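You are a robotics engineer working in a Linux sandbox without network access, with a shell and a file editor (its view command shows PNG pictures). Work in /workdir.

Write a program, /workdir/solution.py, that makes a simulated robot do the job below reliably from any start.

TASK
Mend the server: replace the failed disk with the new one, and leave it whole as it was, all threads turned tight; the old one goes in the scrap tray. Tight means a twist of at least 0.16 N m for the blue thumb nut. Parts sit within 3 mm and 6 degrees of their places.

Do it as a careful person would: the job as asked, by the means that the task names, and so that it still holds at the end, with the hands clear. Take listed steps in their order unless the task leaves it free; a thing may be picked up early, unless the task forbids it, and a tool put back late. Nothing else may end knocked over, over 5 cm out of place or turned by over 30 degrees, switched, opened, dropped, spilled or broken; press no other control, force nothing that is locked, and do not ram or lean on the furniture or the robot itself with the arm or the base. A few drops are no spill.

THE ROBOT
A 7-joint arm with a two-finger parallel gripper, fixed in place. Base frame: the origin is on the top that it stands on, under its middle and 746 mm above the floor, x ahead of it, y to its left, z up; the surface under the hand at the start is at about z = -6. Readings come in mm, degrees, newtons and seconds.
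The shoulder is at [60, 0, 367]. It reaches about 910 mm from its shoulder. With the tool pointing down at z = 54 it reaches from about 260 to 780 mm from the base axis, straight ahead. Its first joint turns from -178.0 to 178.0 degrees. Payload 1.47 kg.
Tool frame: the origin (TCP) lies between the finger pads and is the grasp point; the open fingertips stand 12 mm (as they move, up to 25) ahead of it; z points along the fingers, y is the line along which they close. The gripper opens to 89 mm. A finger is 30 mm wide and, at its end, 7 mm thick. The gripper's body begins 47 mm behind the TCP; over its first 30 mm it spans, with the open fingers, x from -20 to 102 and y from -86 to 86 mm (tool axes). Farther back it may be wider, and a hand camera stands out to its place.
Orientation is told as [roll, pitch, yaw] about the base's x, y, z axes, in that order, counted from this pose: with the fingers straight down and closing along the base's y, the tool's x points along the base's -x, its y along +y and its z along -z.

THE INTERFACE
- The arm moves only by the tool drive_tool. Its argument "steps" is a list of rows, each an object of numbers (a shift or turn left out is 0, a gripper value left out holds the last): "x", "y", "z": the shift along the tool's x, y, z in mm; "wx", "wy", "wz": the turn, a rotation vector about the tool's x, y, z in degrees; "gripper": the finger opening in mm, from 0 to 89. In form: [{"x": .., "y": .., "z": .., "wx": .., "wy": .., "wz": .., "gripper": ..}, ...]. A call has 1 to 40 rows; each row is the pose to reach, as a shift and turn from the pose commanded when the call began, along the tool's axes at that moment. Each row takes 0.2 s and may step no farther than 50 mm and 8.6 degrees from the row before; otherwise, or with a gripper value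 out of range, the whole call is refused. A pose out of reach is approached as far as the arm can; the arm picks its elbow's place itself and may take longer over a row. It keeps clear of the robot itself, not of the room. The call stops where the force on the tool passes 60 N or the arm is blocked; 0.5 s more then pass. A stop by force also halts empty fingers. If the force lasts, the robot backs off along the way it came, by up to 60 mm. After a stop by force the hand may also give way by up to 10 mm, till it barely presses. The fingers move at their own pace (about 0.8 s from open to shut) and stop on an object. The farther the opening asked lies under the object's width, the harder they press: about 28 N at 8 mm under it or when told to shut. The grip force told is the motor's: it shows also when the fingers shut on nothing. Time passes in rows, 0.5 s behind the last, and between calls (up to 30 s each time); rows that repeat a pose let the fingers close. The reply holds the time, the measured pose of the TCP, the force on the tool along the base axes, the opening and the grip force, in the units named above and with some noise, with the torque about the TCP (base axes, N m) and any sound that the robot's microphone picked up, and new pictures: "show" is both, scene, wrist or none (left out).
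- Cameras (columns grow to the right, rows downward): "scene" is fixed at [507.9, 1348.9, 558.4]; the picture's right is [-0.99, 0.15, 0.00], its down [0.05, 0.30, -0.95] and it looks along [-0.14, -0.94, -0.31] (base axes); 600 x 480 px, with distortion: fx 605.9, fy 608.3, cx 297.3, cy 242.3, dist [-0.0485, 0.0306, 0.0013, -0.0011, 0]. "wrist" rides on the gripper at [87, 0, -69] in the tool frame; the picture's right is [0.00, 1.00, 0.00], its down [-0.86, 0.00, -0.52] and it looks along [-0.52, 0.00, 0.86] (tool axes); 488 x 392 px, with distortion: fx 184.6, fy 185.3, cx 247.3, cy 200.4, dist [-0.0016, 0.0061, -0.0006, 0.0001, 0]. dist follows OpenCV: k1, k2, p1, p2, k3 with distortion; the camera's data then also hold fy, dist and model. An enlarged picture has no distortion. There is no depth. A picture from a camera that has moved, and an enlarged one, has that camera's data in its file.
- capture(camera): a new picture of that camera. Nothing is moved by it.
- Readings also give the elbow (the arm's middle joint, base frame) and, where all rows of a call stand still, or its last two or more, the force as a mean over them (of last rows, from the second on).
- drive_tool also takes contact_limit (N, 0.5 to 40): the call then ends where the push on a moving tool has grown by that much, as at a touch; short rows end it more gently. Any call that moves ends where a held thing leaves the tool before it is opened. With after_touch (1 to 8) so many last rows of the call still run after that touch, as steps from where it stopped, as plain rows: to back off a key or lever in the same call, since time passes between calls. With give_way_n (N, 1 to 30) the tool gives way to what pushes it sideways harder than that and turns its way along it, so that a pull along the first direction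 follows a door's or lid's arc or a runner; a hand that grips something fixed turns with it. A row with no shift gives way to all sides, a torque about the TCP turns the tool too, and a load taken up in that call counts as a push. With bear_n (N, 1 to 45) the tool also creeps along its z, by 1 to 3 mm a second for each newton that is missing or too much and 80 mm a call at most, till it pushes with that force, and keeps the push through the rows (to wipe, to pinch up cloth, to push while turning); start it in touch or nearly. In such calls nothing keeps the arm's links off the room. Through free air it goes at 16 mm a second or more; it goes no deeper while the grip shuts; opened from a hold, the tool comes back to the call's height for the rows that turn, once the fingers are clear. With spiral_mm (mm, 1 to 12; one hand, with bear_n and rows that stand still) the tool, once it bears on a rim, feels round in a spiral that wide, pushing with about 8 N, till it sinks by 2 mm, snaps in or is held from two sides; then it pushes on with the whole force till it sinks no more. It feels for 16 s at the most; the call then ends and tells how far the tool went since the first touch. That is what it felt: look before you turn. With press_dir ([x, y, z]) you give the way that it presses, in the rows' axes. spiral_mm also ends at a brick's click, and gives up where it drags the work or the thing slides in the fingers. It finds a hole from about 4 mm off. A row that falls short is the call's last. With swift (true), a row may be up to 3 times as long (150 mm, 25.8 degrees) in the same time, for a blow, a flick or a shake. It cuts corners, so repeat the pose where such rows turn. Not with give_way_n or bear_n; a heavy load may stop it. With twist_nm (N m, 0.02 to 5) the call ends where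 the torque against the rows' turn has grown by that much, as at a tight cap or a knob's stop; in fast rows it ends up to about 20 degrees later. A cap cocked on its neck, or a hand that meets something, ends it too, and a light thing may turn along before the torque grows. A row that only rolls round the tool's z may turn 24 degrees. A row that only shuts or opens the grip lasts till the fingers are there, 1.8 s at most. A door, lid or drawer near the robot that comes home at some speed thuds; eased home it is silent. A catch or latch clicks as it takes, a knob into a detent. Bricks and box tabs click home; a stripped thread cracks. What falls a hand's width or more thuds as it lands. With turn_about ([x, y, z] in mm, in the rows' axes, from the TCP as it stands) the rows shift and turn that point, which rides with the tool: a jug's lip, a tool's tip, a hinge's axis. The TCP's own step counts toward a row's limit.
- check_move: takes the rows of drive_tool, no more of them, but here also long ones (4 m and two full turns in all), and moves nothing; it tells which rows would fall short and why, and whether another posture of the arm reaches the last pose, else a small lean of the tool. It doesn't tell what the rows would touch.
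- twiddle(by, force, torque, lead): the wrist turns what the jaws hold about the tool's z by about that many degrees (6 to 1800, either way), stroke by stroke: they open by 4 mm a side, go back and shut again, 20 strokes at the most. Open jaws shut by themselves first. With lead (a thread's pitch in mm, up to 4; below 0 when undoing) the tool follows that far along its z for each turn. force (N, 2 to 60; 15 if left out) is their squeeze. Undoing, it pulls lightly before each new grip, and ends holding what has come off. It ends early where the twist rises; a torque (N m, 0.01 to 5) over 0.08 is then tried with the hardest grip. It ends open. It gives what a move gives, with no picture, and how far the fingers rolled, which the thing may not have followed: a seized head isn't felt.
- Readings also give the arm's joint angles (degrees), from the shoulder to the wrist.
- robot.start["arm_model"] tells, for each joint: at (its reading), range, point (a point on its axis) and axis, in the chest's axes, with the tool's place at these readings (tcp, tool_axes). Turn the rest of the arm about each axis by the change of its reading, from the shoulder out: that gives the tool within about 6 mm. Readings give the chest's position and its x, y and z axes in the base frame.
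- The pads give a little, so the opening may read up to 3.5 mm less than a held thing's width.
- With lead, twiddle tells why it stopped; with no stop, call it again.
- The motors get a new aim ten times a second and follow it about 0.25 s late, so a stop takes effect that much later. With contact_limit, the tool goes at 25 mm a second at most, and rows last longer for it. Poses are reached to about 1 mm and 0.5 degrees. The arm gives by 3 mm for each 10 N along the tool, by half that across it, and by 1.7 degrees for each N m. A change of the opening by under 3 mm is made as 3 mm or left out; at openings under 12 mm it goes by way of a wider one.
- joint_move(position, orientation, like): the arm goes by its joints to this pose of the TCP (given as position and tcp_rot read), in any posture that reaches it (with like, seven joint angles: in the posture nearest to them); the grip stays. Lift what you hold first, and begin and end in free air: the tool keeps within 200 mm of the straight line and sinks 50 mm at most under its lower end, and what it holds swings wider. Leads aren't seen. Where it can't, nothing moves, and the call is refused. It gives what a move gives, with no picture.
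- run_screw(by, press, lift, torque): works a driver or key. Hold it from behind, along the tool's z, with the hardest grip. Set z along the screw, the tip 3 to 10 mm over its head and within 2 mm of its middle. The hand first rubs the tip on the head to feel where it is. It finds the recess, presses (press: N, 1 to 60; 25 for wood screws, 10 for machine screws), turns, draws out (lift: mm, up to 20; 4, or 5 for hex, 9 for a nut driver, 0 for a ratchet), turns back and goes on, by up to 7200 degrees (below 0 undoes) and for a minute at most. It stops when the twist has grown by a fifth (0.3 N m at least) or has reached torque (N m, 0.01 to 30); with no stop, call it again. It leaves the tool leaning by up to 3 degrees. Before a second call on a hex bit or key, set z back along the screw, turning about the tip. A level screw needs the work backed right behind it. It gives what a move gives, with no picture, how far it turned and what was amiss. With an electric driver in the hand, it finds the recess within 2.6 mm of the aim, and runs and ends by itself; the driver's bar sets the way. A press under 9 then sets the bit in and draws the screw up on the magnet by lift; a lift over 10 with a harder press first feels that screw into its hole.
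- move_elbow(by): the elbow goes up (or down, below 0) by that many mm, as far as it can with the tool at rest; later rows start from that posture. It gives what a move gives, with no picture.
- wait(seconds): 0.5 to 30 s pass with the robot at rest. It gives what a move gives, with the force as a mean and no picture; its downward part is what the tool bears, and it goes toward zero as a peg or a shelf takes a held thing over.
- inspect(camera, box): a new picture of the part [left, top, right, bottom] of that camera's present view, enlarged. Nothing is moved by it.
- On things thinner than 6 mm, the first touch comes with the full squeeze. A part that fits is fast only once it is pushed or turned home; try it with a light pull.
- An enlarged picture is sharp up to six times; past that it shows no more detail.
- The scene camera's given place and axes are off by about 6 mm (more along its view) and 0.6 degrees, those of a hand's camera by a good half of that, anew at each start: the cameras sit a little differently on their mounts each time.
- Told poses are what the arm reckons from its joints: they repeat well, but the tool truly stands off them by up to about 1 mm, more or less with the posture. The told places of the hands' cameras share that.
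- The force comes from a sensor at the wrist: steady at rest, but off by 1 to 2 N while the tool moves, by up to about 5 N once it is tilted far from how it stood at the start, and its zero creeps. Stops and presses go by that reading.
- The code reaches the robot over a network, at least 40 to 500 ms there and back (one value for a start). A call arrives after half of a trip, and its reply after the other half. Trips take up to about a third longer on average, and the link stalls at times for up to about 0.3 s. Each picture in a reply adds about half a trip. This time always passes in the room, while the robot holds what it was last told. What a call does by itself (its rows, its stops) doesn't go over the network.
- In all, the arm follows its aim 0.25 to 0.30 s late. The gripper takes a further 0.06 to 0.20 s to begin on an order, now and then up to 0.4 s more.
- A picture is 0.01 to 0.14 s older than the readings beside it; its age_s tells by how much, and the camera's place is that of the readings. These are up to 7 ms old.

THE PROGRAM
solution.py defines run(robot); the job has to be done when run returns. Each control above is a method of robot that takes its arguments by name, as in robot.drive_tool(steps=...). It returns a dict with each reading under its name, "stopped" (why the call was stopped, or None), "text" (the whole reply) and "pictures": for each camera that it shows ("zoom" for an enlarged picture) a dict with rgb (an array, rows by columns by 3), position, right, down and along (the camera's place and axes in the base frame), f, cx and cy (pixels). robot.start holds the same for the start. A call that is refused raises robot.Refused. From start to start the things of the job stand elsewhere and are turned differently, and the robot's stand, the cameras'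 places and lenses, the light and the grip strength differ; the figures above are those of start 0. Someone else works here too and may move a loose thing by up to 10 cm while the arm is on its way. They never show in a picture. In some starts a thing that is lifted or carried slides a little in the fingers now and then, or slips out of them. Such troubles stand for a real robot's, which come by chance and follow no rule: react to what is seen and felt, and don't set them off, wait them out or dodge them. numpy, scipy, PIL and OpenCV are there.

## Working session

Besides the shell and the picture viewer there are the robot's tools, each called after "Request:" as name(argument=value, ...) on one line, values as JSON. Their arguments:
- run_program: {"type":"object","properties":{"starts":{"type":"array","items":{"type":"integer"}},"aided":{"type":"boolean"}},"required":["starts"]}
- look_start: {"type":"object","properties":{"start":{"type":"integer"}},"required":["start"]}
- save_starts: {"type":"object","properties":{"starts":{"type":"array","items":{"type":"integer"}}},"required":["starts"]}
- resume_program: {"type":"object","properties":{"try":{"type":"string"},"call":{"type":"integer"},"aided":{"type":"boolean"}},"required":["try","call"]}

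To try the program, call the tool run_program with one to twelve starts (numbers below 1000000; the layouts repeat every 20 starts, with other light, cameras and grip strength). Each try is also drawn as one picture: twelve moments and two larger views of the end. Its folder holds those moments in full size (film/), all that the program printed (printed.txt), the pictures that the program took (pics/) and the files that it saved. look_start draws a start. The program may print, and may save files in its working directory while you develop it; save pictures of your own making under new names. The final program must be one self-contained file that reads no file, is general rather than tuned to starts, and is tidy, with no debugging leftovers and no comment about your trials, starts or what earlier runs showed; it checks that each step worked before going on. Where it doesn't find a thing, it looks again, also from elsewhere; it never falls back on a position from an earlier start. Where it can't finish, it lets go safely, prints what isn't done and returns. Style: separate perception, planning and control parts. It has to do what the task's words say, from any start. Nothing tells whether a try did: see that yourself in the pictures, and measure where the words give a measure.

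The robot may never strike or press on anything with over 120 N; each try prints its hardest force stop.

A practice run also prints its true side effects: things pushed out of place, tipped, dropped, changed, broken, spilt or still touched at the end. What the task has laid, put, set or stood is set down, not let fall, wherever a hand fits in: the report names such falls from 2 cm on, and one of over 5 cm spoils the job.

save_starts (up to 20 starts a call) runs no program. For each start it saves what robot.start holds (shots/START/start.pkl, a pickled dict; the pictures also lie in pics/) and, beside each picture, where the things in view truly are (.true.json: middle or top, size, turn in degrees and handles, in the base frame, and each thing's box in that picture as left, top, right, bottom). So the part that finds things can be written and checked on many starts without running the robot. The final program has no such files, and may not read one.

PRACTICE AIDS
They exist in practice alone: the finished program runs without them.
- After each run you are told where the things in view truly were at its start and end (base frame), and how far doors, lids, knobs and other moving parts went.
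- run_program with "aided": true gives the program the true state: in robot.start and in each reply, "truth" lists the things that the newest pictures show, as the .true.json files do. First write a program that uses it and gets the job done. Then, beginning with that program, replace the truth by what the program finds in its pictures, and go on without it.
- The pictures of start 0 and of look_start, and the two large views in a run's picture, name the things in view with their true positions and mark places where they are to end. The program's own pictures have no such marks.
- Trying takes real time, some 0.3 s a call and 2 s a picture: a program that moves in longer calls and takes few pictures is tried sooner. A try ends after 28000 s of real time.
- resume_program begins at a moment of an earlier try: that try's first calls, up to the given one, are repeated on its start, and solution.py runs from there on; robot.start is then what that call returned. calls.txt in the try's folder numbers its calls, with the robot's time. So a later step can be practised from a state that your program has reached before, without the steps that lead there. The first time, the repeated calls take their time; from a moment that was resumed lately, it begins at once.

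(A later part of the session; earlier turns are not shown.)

Request:
run_program(starts=[43,44,45,46,47,48,49,50,51,52,53,54])

```text
start 43: the program ran to its end; ended at 1174 s after 583 calls; force stops 0; side effects: none; picture: runs/034_start43/film.png
truly, at the start (base frame, mm): silver hood middle [488.0, -177.0, 127.0], turned 175.0 degrees; new disk middle [341.0, -144.0, 57.0], turned 175.0 degrees; blue thumb nut middle [546.0, -183.0, 159.0], turned 175.0 degrees; blue thumb nut middle [430.0, -172.0, 159.0], turned 175.0 degrees; scrap tray top [235.0, -144.0, 7.0], turned 175.0 degrees; scrap tray middle [235.0, -144.0, 18.0], turned 175.0 degrees; server leaflet middle [493.0, -486.0, 130.0], turned 178.0 degrees
truly, at the end (base frame, mm): silver hood middle [488.0, -178.0, 127.0], turned 175.0 degrees; blue thumb nut middle [546.0, -182.0, 159.0], turned -93.0 degrees; blue thumb nut middle [430.0, -172.0, 159.0], turned -65.0 degrees; failed disk middle [234.0, -150.0, 11.0], turned -125.0 degrees; scrap tray top [235.0, -144.0, 7.0], turned 175.0 degrees; server case middle [488.0, -177.0, 83.0], turned 175.0 degrees; small green work tray middle [487.0, -187.0, 14.0], turned 175.0 degrees; server leaflet middle [493.0, -486.0, 130.0], turned 178.0 degrees; scrap tray middle [235.0, -144.0, 18.0], turned 175.0 degrees
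The server is mended.
t 1173.8

start 44: the program ran to its end; ended at 1547 s after 840 calls; force stops 0; side effects: none; picture: runs/034_start44/film.png
truly, at the start (base frame, mm): silver hood middle [401.0, -303.0, 128.0], turned -59.0 degrees; new disk middle [462.0, -442.0, 57.0], turned -59.0 degrees; blue thumb nut middle [371.0, -254.0, 159.0], turned -59.0 degrees; blue thumb nut middle [431.0, -353.0, 159.0], turned -59.0 degrees; scrap tray top [525.0, -526.0, 7.0], turned -59.0 degrees; server leaflet middle [638.0, -137.0, 130.0], turned -53.0 degrees; server case middle [401.0, -303.0, 83.0], turned -59.0 degrees; small green work tray middle [410.0, -298.0, 14.0], turned -59.0 degrees
truly, at the end (base frame, mm): yellow clamp bar middle [401.0, -304.0, 131.0], turned -59.0 degrees; twin fan deck middle [401.0, -304.0, 143.0], turned -59.0 degrees; silver hood middle [302.0, -117.0, 43.0], turned -59.0 degrees; good disk middle [383.0, -273.0, 71.0], turned -59.0 degrees; good disk middle [395.0, -294.0, 71.0], turned -59.0 degrees; new disk middle [408.0, -314.0, 72.0], turned -59.0 degrees; good disk middle [420.0, -335.0, 71.0], turned -59.0 degrees; blue thumb nut middle [406.0, -130.0, 10.0], turned -102.0 degrees; blue thumb nut middle [369.0, -86.0, 10.0], turned -154.0 degrees; failed disk middle [520.0, -531.0, 11.0], turned -148.0 degrees; scrap tray top [526.0, -527.0, 7.0], turned -59.0 degrees; server case middle [402.0, -304.0, 83.0], turned -59.0 degrees; small green work tray middle [410.0, -298.0, 14.0], turned -59.0 degrees; server leaflet middle [638.0, -137.0, 130.0], turned -53.0 degrees
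Trouble: the hood met something over its seat.
Trouble: the hood does not go down to its seat.
Trouble: the hood does not go down to its seat.
Trouble: stopped in row 7: the held thing left the tool.
Trouble: the hood does not go down to its seat.
Not done: put back the hood; tighten the second thumb nut; tighten the first thumb nut; check that the second thumb nut is still tight.
t 1546.8

start 45: the program ran to its end; ended at 1111 s after 580 calls; force stops 0; side effects: none; picture: runs/034_start45/film.png
truly, at the start (base frame, mm): silver hood middle [538.0, -179.0, 125.0], turned -171.0 degrees; new disk middle [387.0, -182.0, 54.0], turned -171.0 degrees; blue thumb nut middle [595.0, -170.0, 157.0], turned -110.0 degrees; blue thumb nut middle [481.0, -188.0, 157.0], turned 46.0 degrees; scrap tray top [285.0, -208.0, 4.0], turned -171.0 degrees
truly, at the end (base frame, mm): silver hood middle [539.0, -180.0, 124.0], turned -171.0 degrees; blue thumb nut middle [596.0, -170.0, 156.0], turned 81.0 degrees; blue thumb nut middle [481.0, -188.0, 156.0], turned 61.0 degrees; failed disk middle [286.0, -217.0, 8.0], turned -125.0 degrees; scrap tray top [285.0, -208.0, 4.0], turned -171.0 degrees; server case middle [538.0, -179.0, 80.0], turned -171.0 degrees; small green work tray middle [540.0, -189.0, 11.0], turned -171.0 degrees; server leaflet middle [653.0, -469.0, 127.0], turned -176.0 degrees; scrap tray middle [285.0, -208.0, 15.0], turned -171.0 degrees
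The server is mended.
t 1110.8

start 46: the program ran to its end; ended at 1062 s after 599 calls; force stops 0; side effects: none; picture: runs/034_start46/film.png
truly, at the start (base frame, mm): silver hood middle [492.0, -103.0, 126.0], turned -177.0 degrees; new disk middle [341.0, -90.0, 55.0], turned -177.0 degrees; blue thumb nut middle [550.0, -100.0, 158.0], turned 107.0 degrees; blue thumb nut middle [434.0, -106.0, 158.0], turned 89.0 degrees; scrap tray top [237.0, -106.0, 5.0], turned -177.0 degrees; server leaflet middle [517.0, -383.0, 128.0], turned -179.0 degrees; scrap tray middle [237.0, -106.0, 16.0], turned -177.0 degrees
truly, at the end (base frame, mm): silver hood middle [492.0, -103.0, 125.0], turned -177.0 degrees; blue thumb nut middle [549.0, -99.0, 157.0], turned -30.0 degrees; blue thumb nut middle [434.0, -105.0, 157.0], turned 180.0 degrees; failed disk middle [236.0, -113.0, 9.0], turned -140.0 degrees; scrap tray top [237.0, -106.0, 5.0], turned -177.0 degrees; server case middle [492.0, -102.0, 81.0], turned -177.0 degrees; small green work tray middle [492.0, -112.0, 12.0], turned -177.0 degrees; server leaflet middle [517.0, -383.0, 128.0], turned -179.0 degrees; scrap tray middle [237.0, -106.0, 16.0], turned -177.0 degrees
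The server is mended.
t 1062.1

start 47: the program ran to its end; ended at 1007 s after 573 calls; force stops 0; side effects: none; picture: runs/034_start47/film.png
truly, at the start (base frame, mm): silver hood middle [304.0, -399.0, 126.0], turned -82.0 degrees; new disk middle [306.0, -551.0, 56.0], turned -82.0 degrees; blue thumb nut middle [296.0, -342.0, 158.0], turned -39.0 degrees; blue thumb nut middle [312.0, -457.0, 159.0], turned -106.0 degrees; scrap tray top [331.0, -653.0, 6.0], turned -82.0 degrees; server case middle [304.0, -399.0, 82.0], turned -82.0 degrees; small green work tray middle [314.0, -398.0, 13.0], turned -82.0 degrees
truly, at the end (base frame, mm): silver hood middle [304.0, -399.0, 126.0], turned -82.0 degrees; blue thumb nut middle [296.0, -342.0, 157.0], turned 65.0 degrees; blue thumb nut middle [312.0, -457.0, 157.0], turned 77.0 degrees; failed disk middle [326.0, -653.0, 9.0], turned -168.0 degrees; server case middle [304.0, -399.0, 82.0], turned -82.0 degrees; small green work tray middle [314.0, -398.0, 13.0], turned -82.0 degrees; scrap tray middle [331.0, -653.0, 17.0], turned -82.0 degrees; server leaflet middle [628.0, -433.0, 128.0], turned -79.0 degrees
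Trouble: stopped in row 17: the arm was blocked (forearm on something outside).
Trouble: stopped in row 4: the arm was blocked (forearm on something outside).
Trouble: stopped in row 4: the arm was blocked (forearm on something outside).
The server is mended.
t 1007.4

start 48: the program ran to its end; ended at 1220 s after 562 calls; force stops 0; side effects: none; picture: runs/034_start48/film.png
truly, at the start (base frame, mm): silver hood middle [436.0, -275.0, 127.0], turned -59.0 degrees; new disk middle [495.0, -414.0, 56.0], turned -59.0 degrees; blue thumb nut middle [406.0, -225.0, 158.0], turned -59.0 degrees; blue thumb nut middle [465.0, -325.0, 158.0], turned -59.0 degrees; scrap tray top [557.0, -499.0, 6.0], turned -59.0 degrees; server case middle [436.0, -275.0, 82.0], turned -59.0 degrees; small green work tray middle [444.0, -270.0, 13.0], turned -59.0 degrees
truly, at the end (base frame, mm): silver hood middle [435.0, -275.0, 126.0], turned -59.0 degrees; blue thumb nut middle [406.0, -225.0, 158.0], turned -117.0 degrees; blue thumb nut middle [465.0, -325.0, 158.0], turned 152.0 degrees; failed disk middle [554.0, -502.0, 10.0], turned -129.0 degrees; scrap tray top [557.0, -499.0, 6.0], turned -59.0 degrees; server case middle [435.0, -275.0, 82.0], turned -59.0 degrees; small green work tray middle [444.0, -270.0, 13.0], turned -59.0 degrees; server leaflet middle [654.0, -43.0, 129.0], turned -61.0 degrees; scrap tray middle [557.0, -499.0, 17.0], turned -59.0 degrees
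The server is mended.
t 1219.8

start 49: the program ran to its end; ended at 990 s after 563 calls; force stops 0; side effects: none; picture: runs/034_start49/film.png
truly, at the start (base frame, mm): silver hood middle [395.0, -269.0, 130.0], turned 180.0 degrees; new disk middle [246.0, -247.0, 59.0], turned 180.0 degrees; blue thumb nut middle [453.0, -269.0, 161.0], turned 180.0 degrees; blue thumb nut middle [337.0, -268.0, 161.0], turned -90.0 degrees; scrap tray top [141.0, -256.0, 9.0], turned 180.0 degrees; server case middle [395.0, -269.0, 85.0], turned 180.0 degrees; scrap tray middle [141.0, -256.0, 20.0], turned 180.0 degrees; small green work tray middle [395.0, -279.0, 16.0], turned 180.0 degrees; server leaflet middle [372.0, -577.0, 132.0], turned 179.0 degrees
truly, at the end (base frame, mm): silver hood middle [395.0, -268.0, 130.0], turned -180.0 degrees; blue thumb nut middle [453.0, -269.0, 161.0], turned -66.0 degrees; blue thumb nut middle [337.0, -268.0, 161.0], turned 112.0 degrees; failed disk middle [141.0, -262.0, 13.0], turned -101.0 degrees; scrap tray top [140.0, -257.0, 9.0], turned 179.0 degrees; server case middle [395.0, -269.0, 85.0], turned 180.0 degrees; small green work tray middle [395.0, -279.0, 16.0], turned 179.0 degrees; server leaflet middle [372.0, -577.0, 132.0], turned 179.0 degrees; scrap tray middle [140.0, -257.0, 20.0], turned 179.0 degrees
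The server is mended.
t 990.0

start 50: the program ran to its end; ended at 1074 s after 615 calls; force stops 0; side effects: none; picture: runs/034_start50/film.png
truly, at the start (base frame, mm): silver hood middle [497.0, -176.0, 124.0], turned -173.0 degrees; new disk middle [346.0, -174.0, 53.0], turned -173.0 degrees; blue thumb nut middle [555.0, -169.0, 155.0], turned -173.0 degrees; blue thumb nut middle [440.0, -183.0, 156.0], turned 119.0 degrees; server case middle [497.0, -176.0, 79.0], turned -173.0 degrees; small green work tray middle [499.0, -186.0, 10.0], turned -173.0 degrees
truly, at the end (base frame, mm): silver hood middle [497.0, -175.0, 124.0], turned -173.0 degrees; blue thumb nut middle [555.0, -168.0, 155.0], turned -137.0 degrees; blue thumb nut middle [440.0, -182.0, 155.0], turned -172.0 degrees; failed disk middle [244.0, -204.0, 7.0], turned -115.0 degrees; scrap tray top [243.0, -197.0, 3.0], turned -173.0 degrees; server case middle [497.0, -175.0, 79.0], turned -173.0 degrees; small green work tray middle [499.0, -186.0, 10.0], turned -173.0 degrees; server leaflet middle [439.0, -465.0, 126.0], turned -169.0 degrees; scrap tray middle [243.0, -197.0, 14.0], turned -173.0 degrees
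Trouble: stopped in row 4: the held thing left the tool.
The server is mended.
t 1073.7

start 51: the program ran to its end; ended at 1059 s after 590 calls; force stops 0; side effects: none; picture: runs/034_start51/film.png
truly, at the start (base frame, mm): silver hood middle [416.0, -225.0, 123.0], turned -176.0 degrees; new disk middle [265.0, -216.0, 52.0], turned -176.0 degrees; blue thumb nut middle [474.0, -221.0, 154.0], turned -176.0 degrees; blue thumb nut middle [358.0, -229.0, 154.0], turned -176.0 degrees; scrap tray top [161.0, -234.0, 2.0], turned -176.0 degrees; server case middle [416.0, -225.0, 78.0], turned -176.0 degrees; small green work tray middle [417.0, -235.0, 9.0], turned -176.0 degrees; scrap tray middle [161.0, -234.0, 13.0], turned -176.0 degrees; server leaflet middle [463.0, -531.0, 125.0], turned -171.0 degrees
truly, at the end (base frame, mm): silver hood middle [416.0, -225.0, 122.0], turned -176.0 degrees; blue thumb nut middle [474.0, -220.0, 154.0], turned -94.0 degrees; blue thumb nut middle [358.0, -229.0, 154.0], turned 10.0 degrees; failed disk middle [163.0, -242.0, 6.0], turned -86.0 degrees; scrap tray top [161.0, -234.0, 2.0], turned -176.0 degrees; server case middle [416.0, -225.0, 78.0], turned -176.0 degrees; small green work tray middle [417.0, -235.0, 9.0], turned -176.0 degrees; server leaflet middle [463.0, -531.0, 125.0], turned -171.0 degrees; scrap tray middle [161.0, -234.0, 13.0], turned -176.0 degrees
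The server is mended.
t 1059.0

start 52: the program ran to its end; ended at 1026 s after 598 calls; force stops 0; side effects: none; picture: runs/034_start52/film.png
truly, at the start (base frame, mm): silver hood middle [513.0, -74.0, 124.0], turned -172.0 degrees; new disk middle [361.0, -75.0, 54.0], turned -172.0 degrees; blue thumb nut middle [570.0, -65.0, 155.0], turned -50.0 degrees; blue thumb nut middle [455.0, -82.0, 156.0], turned 96.0 degrees; scrap tray top [259.0, -100.0, 4.0], turned -172.0 degrees; server leaflet middle [558.0, -355.0, 126.0], turned -167.0 degrees; server case middle [513.0, -74.0, 80.0], turned -172.0 degrees; scrap tray middle [259.0, -100.0, 15.0], turned -172.0 degrees; small green work tray middle [514.0, -84.0, 11.0], turned -172.0 degrees
truly, at the end (base frame, mm): silver hood middle [513.0, -74.0, 124.0], turned -172.0 degrees; blue thumb nut middle [570.0, -65.0, 155.0], turned -122.0 degrees; blue thumb nut middle [455.0, -81.0, 155.0], turned 41.0 degrees; failed disk middle [259.0, -108.0, 7.0], turned -102.0 degrees; scrap tray top [259.0, -100.0, 4.0], turned -172.0 degrees; server case middle [513.0, -73.0, 80.0], turned -172.0 degrees; small green work tray middle [514.0, -84.0, 11.0], turned -172.0 degrees; server leaflet middle [558.0, -355.0, 126.0], turned -167.0 degrees; scrap tray middle [259.0, -100.0, 15.0], turned -172.0 degrees
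The server is mended.
t 1026.3

start 53: the program ran to its end; ended at 1274 s after 634 calls; force stops 0; side effects: none; picture: runs/034_start53/film.png
truly, at the start (base frame, mm): silver hood middle [357.0, 388.0, 130.0], turned 11.0 degrees; new disk middle [508.0, 397.0, 59.0], turned 11.0 degrees; blue thumb nut middle [300.0, 377.0, 162.0], turned 94.0 degrees; blue thumb nut middle [414.0, 399.0, 162.0], turned 152.0 degrees; scrap tray top [609.0, 427.0, 9.0], turned 11.0 degrees; server case middle [357.0, 388.0, 86.0], turned 11.0 degrees; small green work tray middle [355.0, 398.0, 16.0], turned 11.0 degrees; server leaflet middle [412.0, 702.0, 132.0], turned 9.0 degrees
truly, at the end (base frame, mm): silver hood middle [357.0, 390.0, 130.0], turned 11.0 degrees; blue thumb nut middle [300.0, 378.0, 161.0], turned -116.0 degrees; blue thumb nut middle [414.0, 401.0, 161.0], turned -13.0 degrees; failed disk middle [611.0, 424.0, 13.0], turned -62.0 degrees; scrap tray top [609.0, 428.0, 9.0], turned 11.0 degrees; server case middle [357.0, 389.0, 86.0], turned 11.0 degrees; small green work tray middle [355.0, 399.0, 16.0], turned 11.0 degrees; server leaflet middle [412.0, 702.0, 132.0], turned 9.0 degrees; scrap tray middle [609.0, 428.0, 20.0], turned 11.0 degrees
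Trouble: stopped in row 7: the held thing left the tool.
Trouble: the second thumb nut does not sit in its place.
The server is mended.
t 1274.0

start 54: the program ran to its end; ended at 967 s after 565 calls; force stops 0; side effects: none; picture: runs/034_start54/film.png
truly, at the start (base frame, mm): silver hood middle [304.0, 370.0, 125.0], turned 40.0 degrees; new disk middle [431.0, 452.0, 55.0], turned 40.0 degrees; blue thumb nut middle [259.0, 333.0, 157.0], turned 74.0 degrees; blue thumb nut middle [348.0, 408.0, 158.0], turned 31.0 degrees; scrap tray top [505.0, 527.0, 5.0], turned 40.0 degrees; server leaflet middle [158.0, 597.0, 127.0], turned 40.0 degrees; server case middle [304.0, 370.0, 81.0], turned 40.0 degrees
truly, at the end (base frame, mm): silver hood middle [303.0, 370.0, 125.0], turned 40.0 degrees; blue thumb nut middle [259.0, 332.0, 156.0], turned 179.0 degrees; blue thumb nut middle [348.0, 406.0, 156.0], turned 105.0 degrees; failed disk middle [511.0, 521.0, 8.0], turned -43.0 degrees; scrap tray top [505.0, 527.0, 5.0], turned 40.0 degrees; server case middle [303.0, 369.0, 81.0], turned 40.0 degrees; small green work tray middle [297.0, 378.0, 12.0], turned 40.0 degrees; server leaflet middle [158.0, 597.0, 127.0], turned 40.0 degrees; scrap tray middle [505.0, 527.0, 16.0], turned 40.0 degrees
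The server is mended.
t 966.7
```

```bash
cd /workdir; ls; wc -l src/*; python3 dev/sum.py 034
```

```text
__pycache__
dev
pics
runs
shots
solution.py
src
start0
survey.py
   83 src/00_head.py
  279 src/10_shapes.py
  393 src/20_perception.py
  382 src/30_planning.py
  170 src/40_control.py
  750 src/50_job.py
 2057 total
== 034_start43 untwist 3 wig | snd pop:fai snap:new
   tq 11:[4,38,33] 8:[20,38,42] 5:[4,32,29] | weak 
== 034_start44 untwist 6 wig clamp  clamp  clamp  clamp  clamp  clamp  clamp  clamp  hood hood hood hood hood hood hood hood hood hood hood hood hood hood hood hood hood hood hood hood hood hood hood hood hood hood hood hood hood hood hood hood hood hood hood hood hood hood hood hood hood hood hood hood hood hood hood hood hood hood hood hood hood hood hood hood hood hood hood hood hood hood hood hood hood hood hood hood hood hood hood hood hood hood hood hood hood hood | snd pop:fai
   tq | weak v8:scrap =0.74 | slide v107:hood[0,0,-5,0,0,0] v133:hood[0,0,-5,0,0,0]
    L608 792.5s  lower_into Trouble('the hood met something over its seat') (hood)
    L770 1015.4s  lower_into Trouble('the hood does not go down to its seat') (hood)
    L932 1236.3s  lower_into Trouble('the hood does not go down to its seat') (hood)
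    L982 1285.4s  lift Trouble('stopped in row 7: the held thing left the tool') (hood)
    L1163 1519.7s  lower_into Trouble('the hood does not go down to its seat') (hood)
== 034_start45 untwist 6 wig | snd pop:fai snap:new
   tq 7:[23,25,39] 4:[11,29,28] 3:[23,35,37] | weak v73:fan de=0.12 v74:fan de=0.12 
== 034_start46 untwist 1 wig | snd pop:fai snap:new
   tq 9:[25,35,33] 12:[10,1,30] 7:[22,22,29] 5:[23,25,30] | weak v8:scrap =0.74 v82:hood=0.71 | slide v41:clamp[0,0,-4,0,0,0]
== 034_start47 untwist 7 wig | snd pop:fai snap:new
   tq 8:[23,27,26] 7:[20,32,32] 5:[31,26,33] | weak v8:scrap =0.71 | slide v51:failed[-7,0,-1,0,4,0]
    L728 966.0s  reach_for Trouble('stopped in row 17: the arm was blocked (forearm on something outside)') (first )
== 034_start48 untwist 8 wig hood | snd pop:fai snap:new
   tq 5:[26,24,28] 4:[18,30,30] 3:[22,35,28] | weak v8:scrap =0.73 
== 034_start49 untwist 2 wig | snd pop:fai snap:new
   tq 8:[28,25,28] 10:[27,24,34] 2:[32,36] | weak v8:scrap =0.71 
== 034_start50 untwist 6 wig new di new di hood | snd pop:fai snap:new
   tq 7:[25,28,30] 6:[31,27,30] 7:[27,32,37] | weak v8:scrap =0.72 | slide v41:clamp[0,0,-4,0,0,0]
    L398 537.4s  lift Trouble('stopped in row 4: the held thing left the tool') (clamp )
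== 034_start51 untwist 2 wig second | snd pop:fai snap:new
   tq 12:[21,24,29] 12:[24,33,33] 7:[26,40,39] | weak | slide v27:hood[0,0,-4,0,0,0] v50:failed[-1,0,-7,0,0,1] v67:clamp[0,0,-6,0,0,0]
== 034_start52 untwist 2 wig clamp  second first  | snd pop:fai snap:new
   tq 10:[18,19,24] 12:[-1,1,-2] 9:[27,17,36] 5:[27,24,30] | weak v8:scrap =0.70 
== 034_start53 untwist 4 wig clamp  fan de second | snd thud:hoo pop:fai snap:new
   tq 12:[26,25,27] 6:[29,26,37] 6:[22,23,27] 2:[25,26] | weak v8:scrap =0.65 v120:stud=0.69 | slide v95:hood[0,0,-4,0,0,0]
    L172 313.0s  park Trouble('stopped in row 7: the held thing left the tool') (hood)
    L671 1002.8s  check_seated Trouble('the second thumb nut does not sit in its place') (second)
== 034_start54 untwist 5 wig | snd pop:fai snap:new
   tq 9:[21,32,38] 6:[26,23,35] 2:[27,28] | weak v8:scrap =0.72 
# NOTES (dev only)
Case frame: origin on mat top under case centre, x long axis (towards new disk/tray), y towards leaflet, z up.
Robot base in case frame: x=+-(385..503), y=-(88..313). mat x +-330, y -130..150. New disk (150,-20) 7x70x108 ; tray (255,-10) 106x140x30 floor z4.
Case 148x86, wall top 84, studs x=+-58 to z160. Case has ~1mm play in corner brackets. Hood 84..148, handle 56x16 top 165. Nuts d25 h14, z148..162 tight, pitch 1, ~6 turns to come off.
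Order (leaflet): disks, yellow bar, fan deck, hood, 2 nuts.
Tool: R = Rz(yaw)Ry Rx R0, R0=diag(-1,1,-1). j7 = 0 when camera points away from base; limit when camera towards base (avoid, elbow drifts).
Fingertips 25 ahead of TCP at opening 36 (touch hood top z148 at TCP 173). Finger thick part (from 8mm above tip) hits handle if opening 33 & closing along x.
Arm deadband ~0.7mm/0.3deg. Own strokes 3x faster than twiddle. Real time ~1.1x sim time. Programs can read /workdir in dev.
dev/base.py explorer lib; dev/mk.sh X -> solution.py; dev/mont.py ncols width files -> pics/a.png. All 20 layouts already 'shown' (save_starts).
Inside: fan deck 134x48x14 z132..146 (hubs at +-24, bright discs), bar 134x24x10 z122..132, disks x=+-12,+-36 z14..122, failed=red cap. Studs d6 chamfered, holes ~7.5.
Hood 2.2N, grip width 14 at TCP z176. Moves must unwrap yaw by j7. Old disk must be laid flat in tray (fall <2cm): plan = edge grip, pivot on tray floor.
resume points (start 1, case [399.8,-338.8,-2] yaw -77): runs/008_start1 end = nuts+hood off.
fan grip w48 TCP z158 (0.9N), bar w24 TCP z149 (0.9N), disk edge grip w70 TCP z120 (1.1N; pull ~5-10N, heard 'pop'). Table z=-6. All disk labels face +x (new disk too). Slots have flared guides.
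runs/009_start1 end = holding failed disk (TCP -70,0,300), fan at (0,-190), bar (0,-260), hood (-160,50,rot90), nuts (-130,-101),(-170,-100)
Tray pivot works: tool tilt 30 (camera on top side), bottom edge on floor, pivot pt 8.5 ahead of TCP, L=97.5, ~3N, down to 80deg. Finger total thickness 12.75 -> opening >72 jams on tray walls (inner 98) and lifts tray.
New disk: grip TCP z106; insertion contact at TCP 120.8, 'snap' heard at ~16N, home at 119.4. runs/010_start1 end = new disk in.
Start 1 has random slips (hood slipped out once at lift). Bar/fan go on studs fine with 1mm offset. runs/011_start1 call 429 = bar+fan back, hood just gripped on mat.
Without hood, nut slid down the stud w/o engaging thread.
Replays (resume) are NOT deterministic unless cached; slips seen right at lift-off (fan, hood stayed near place).
```

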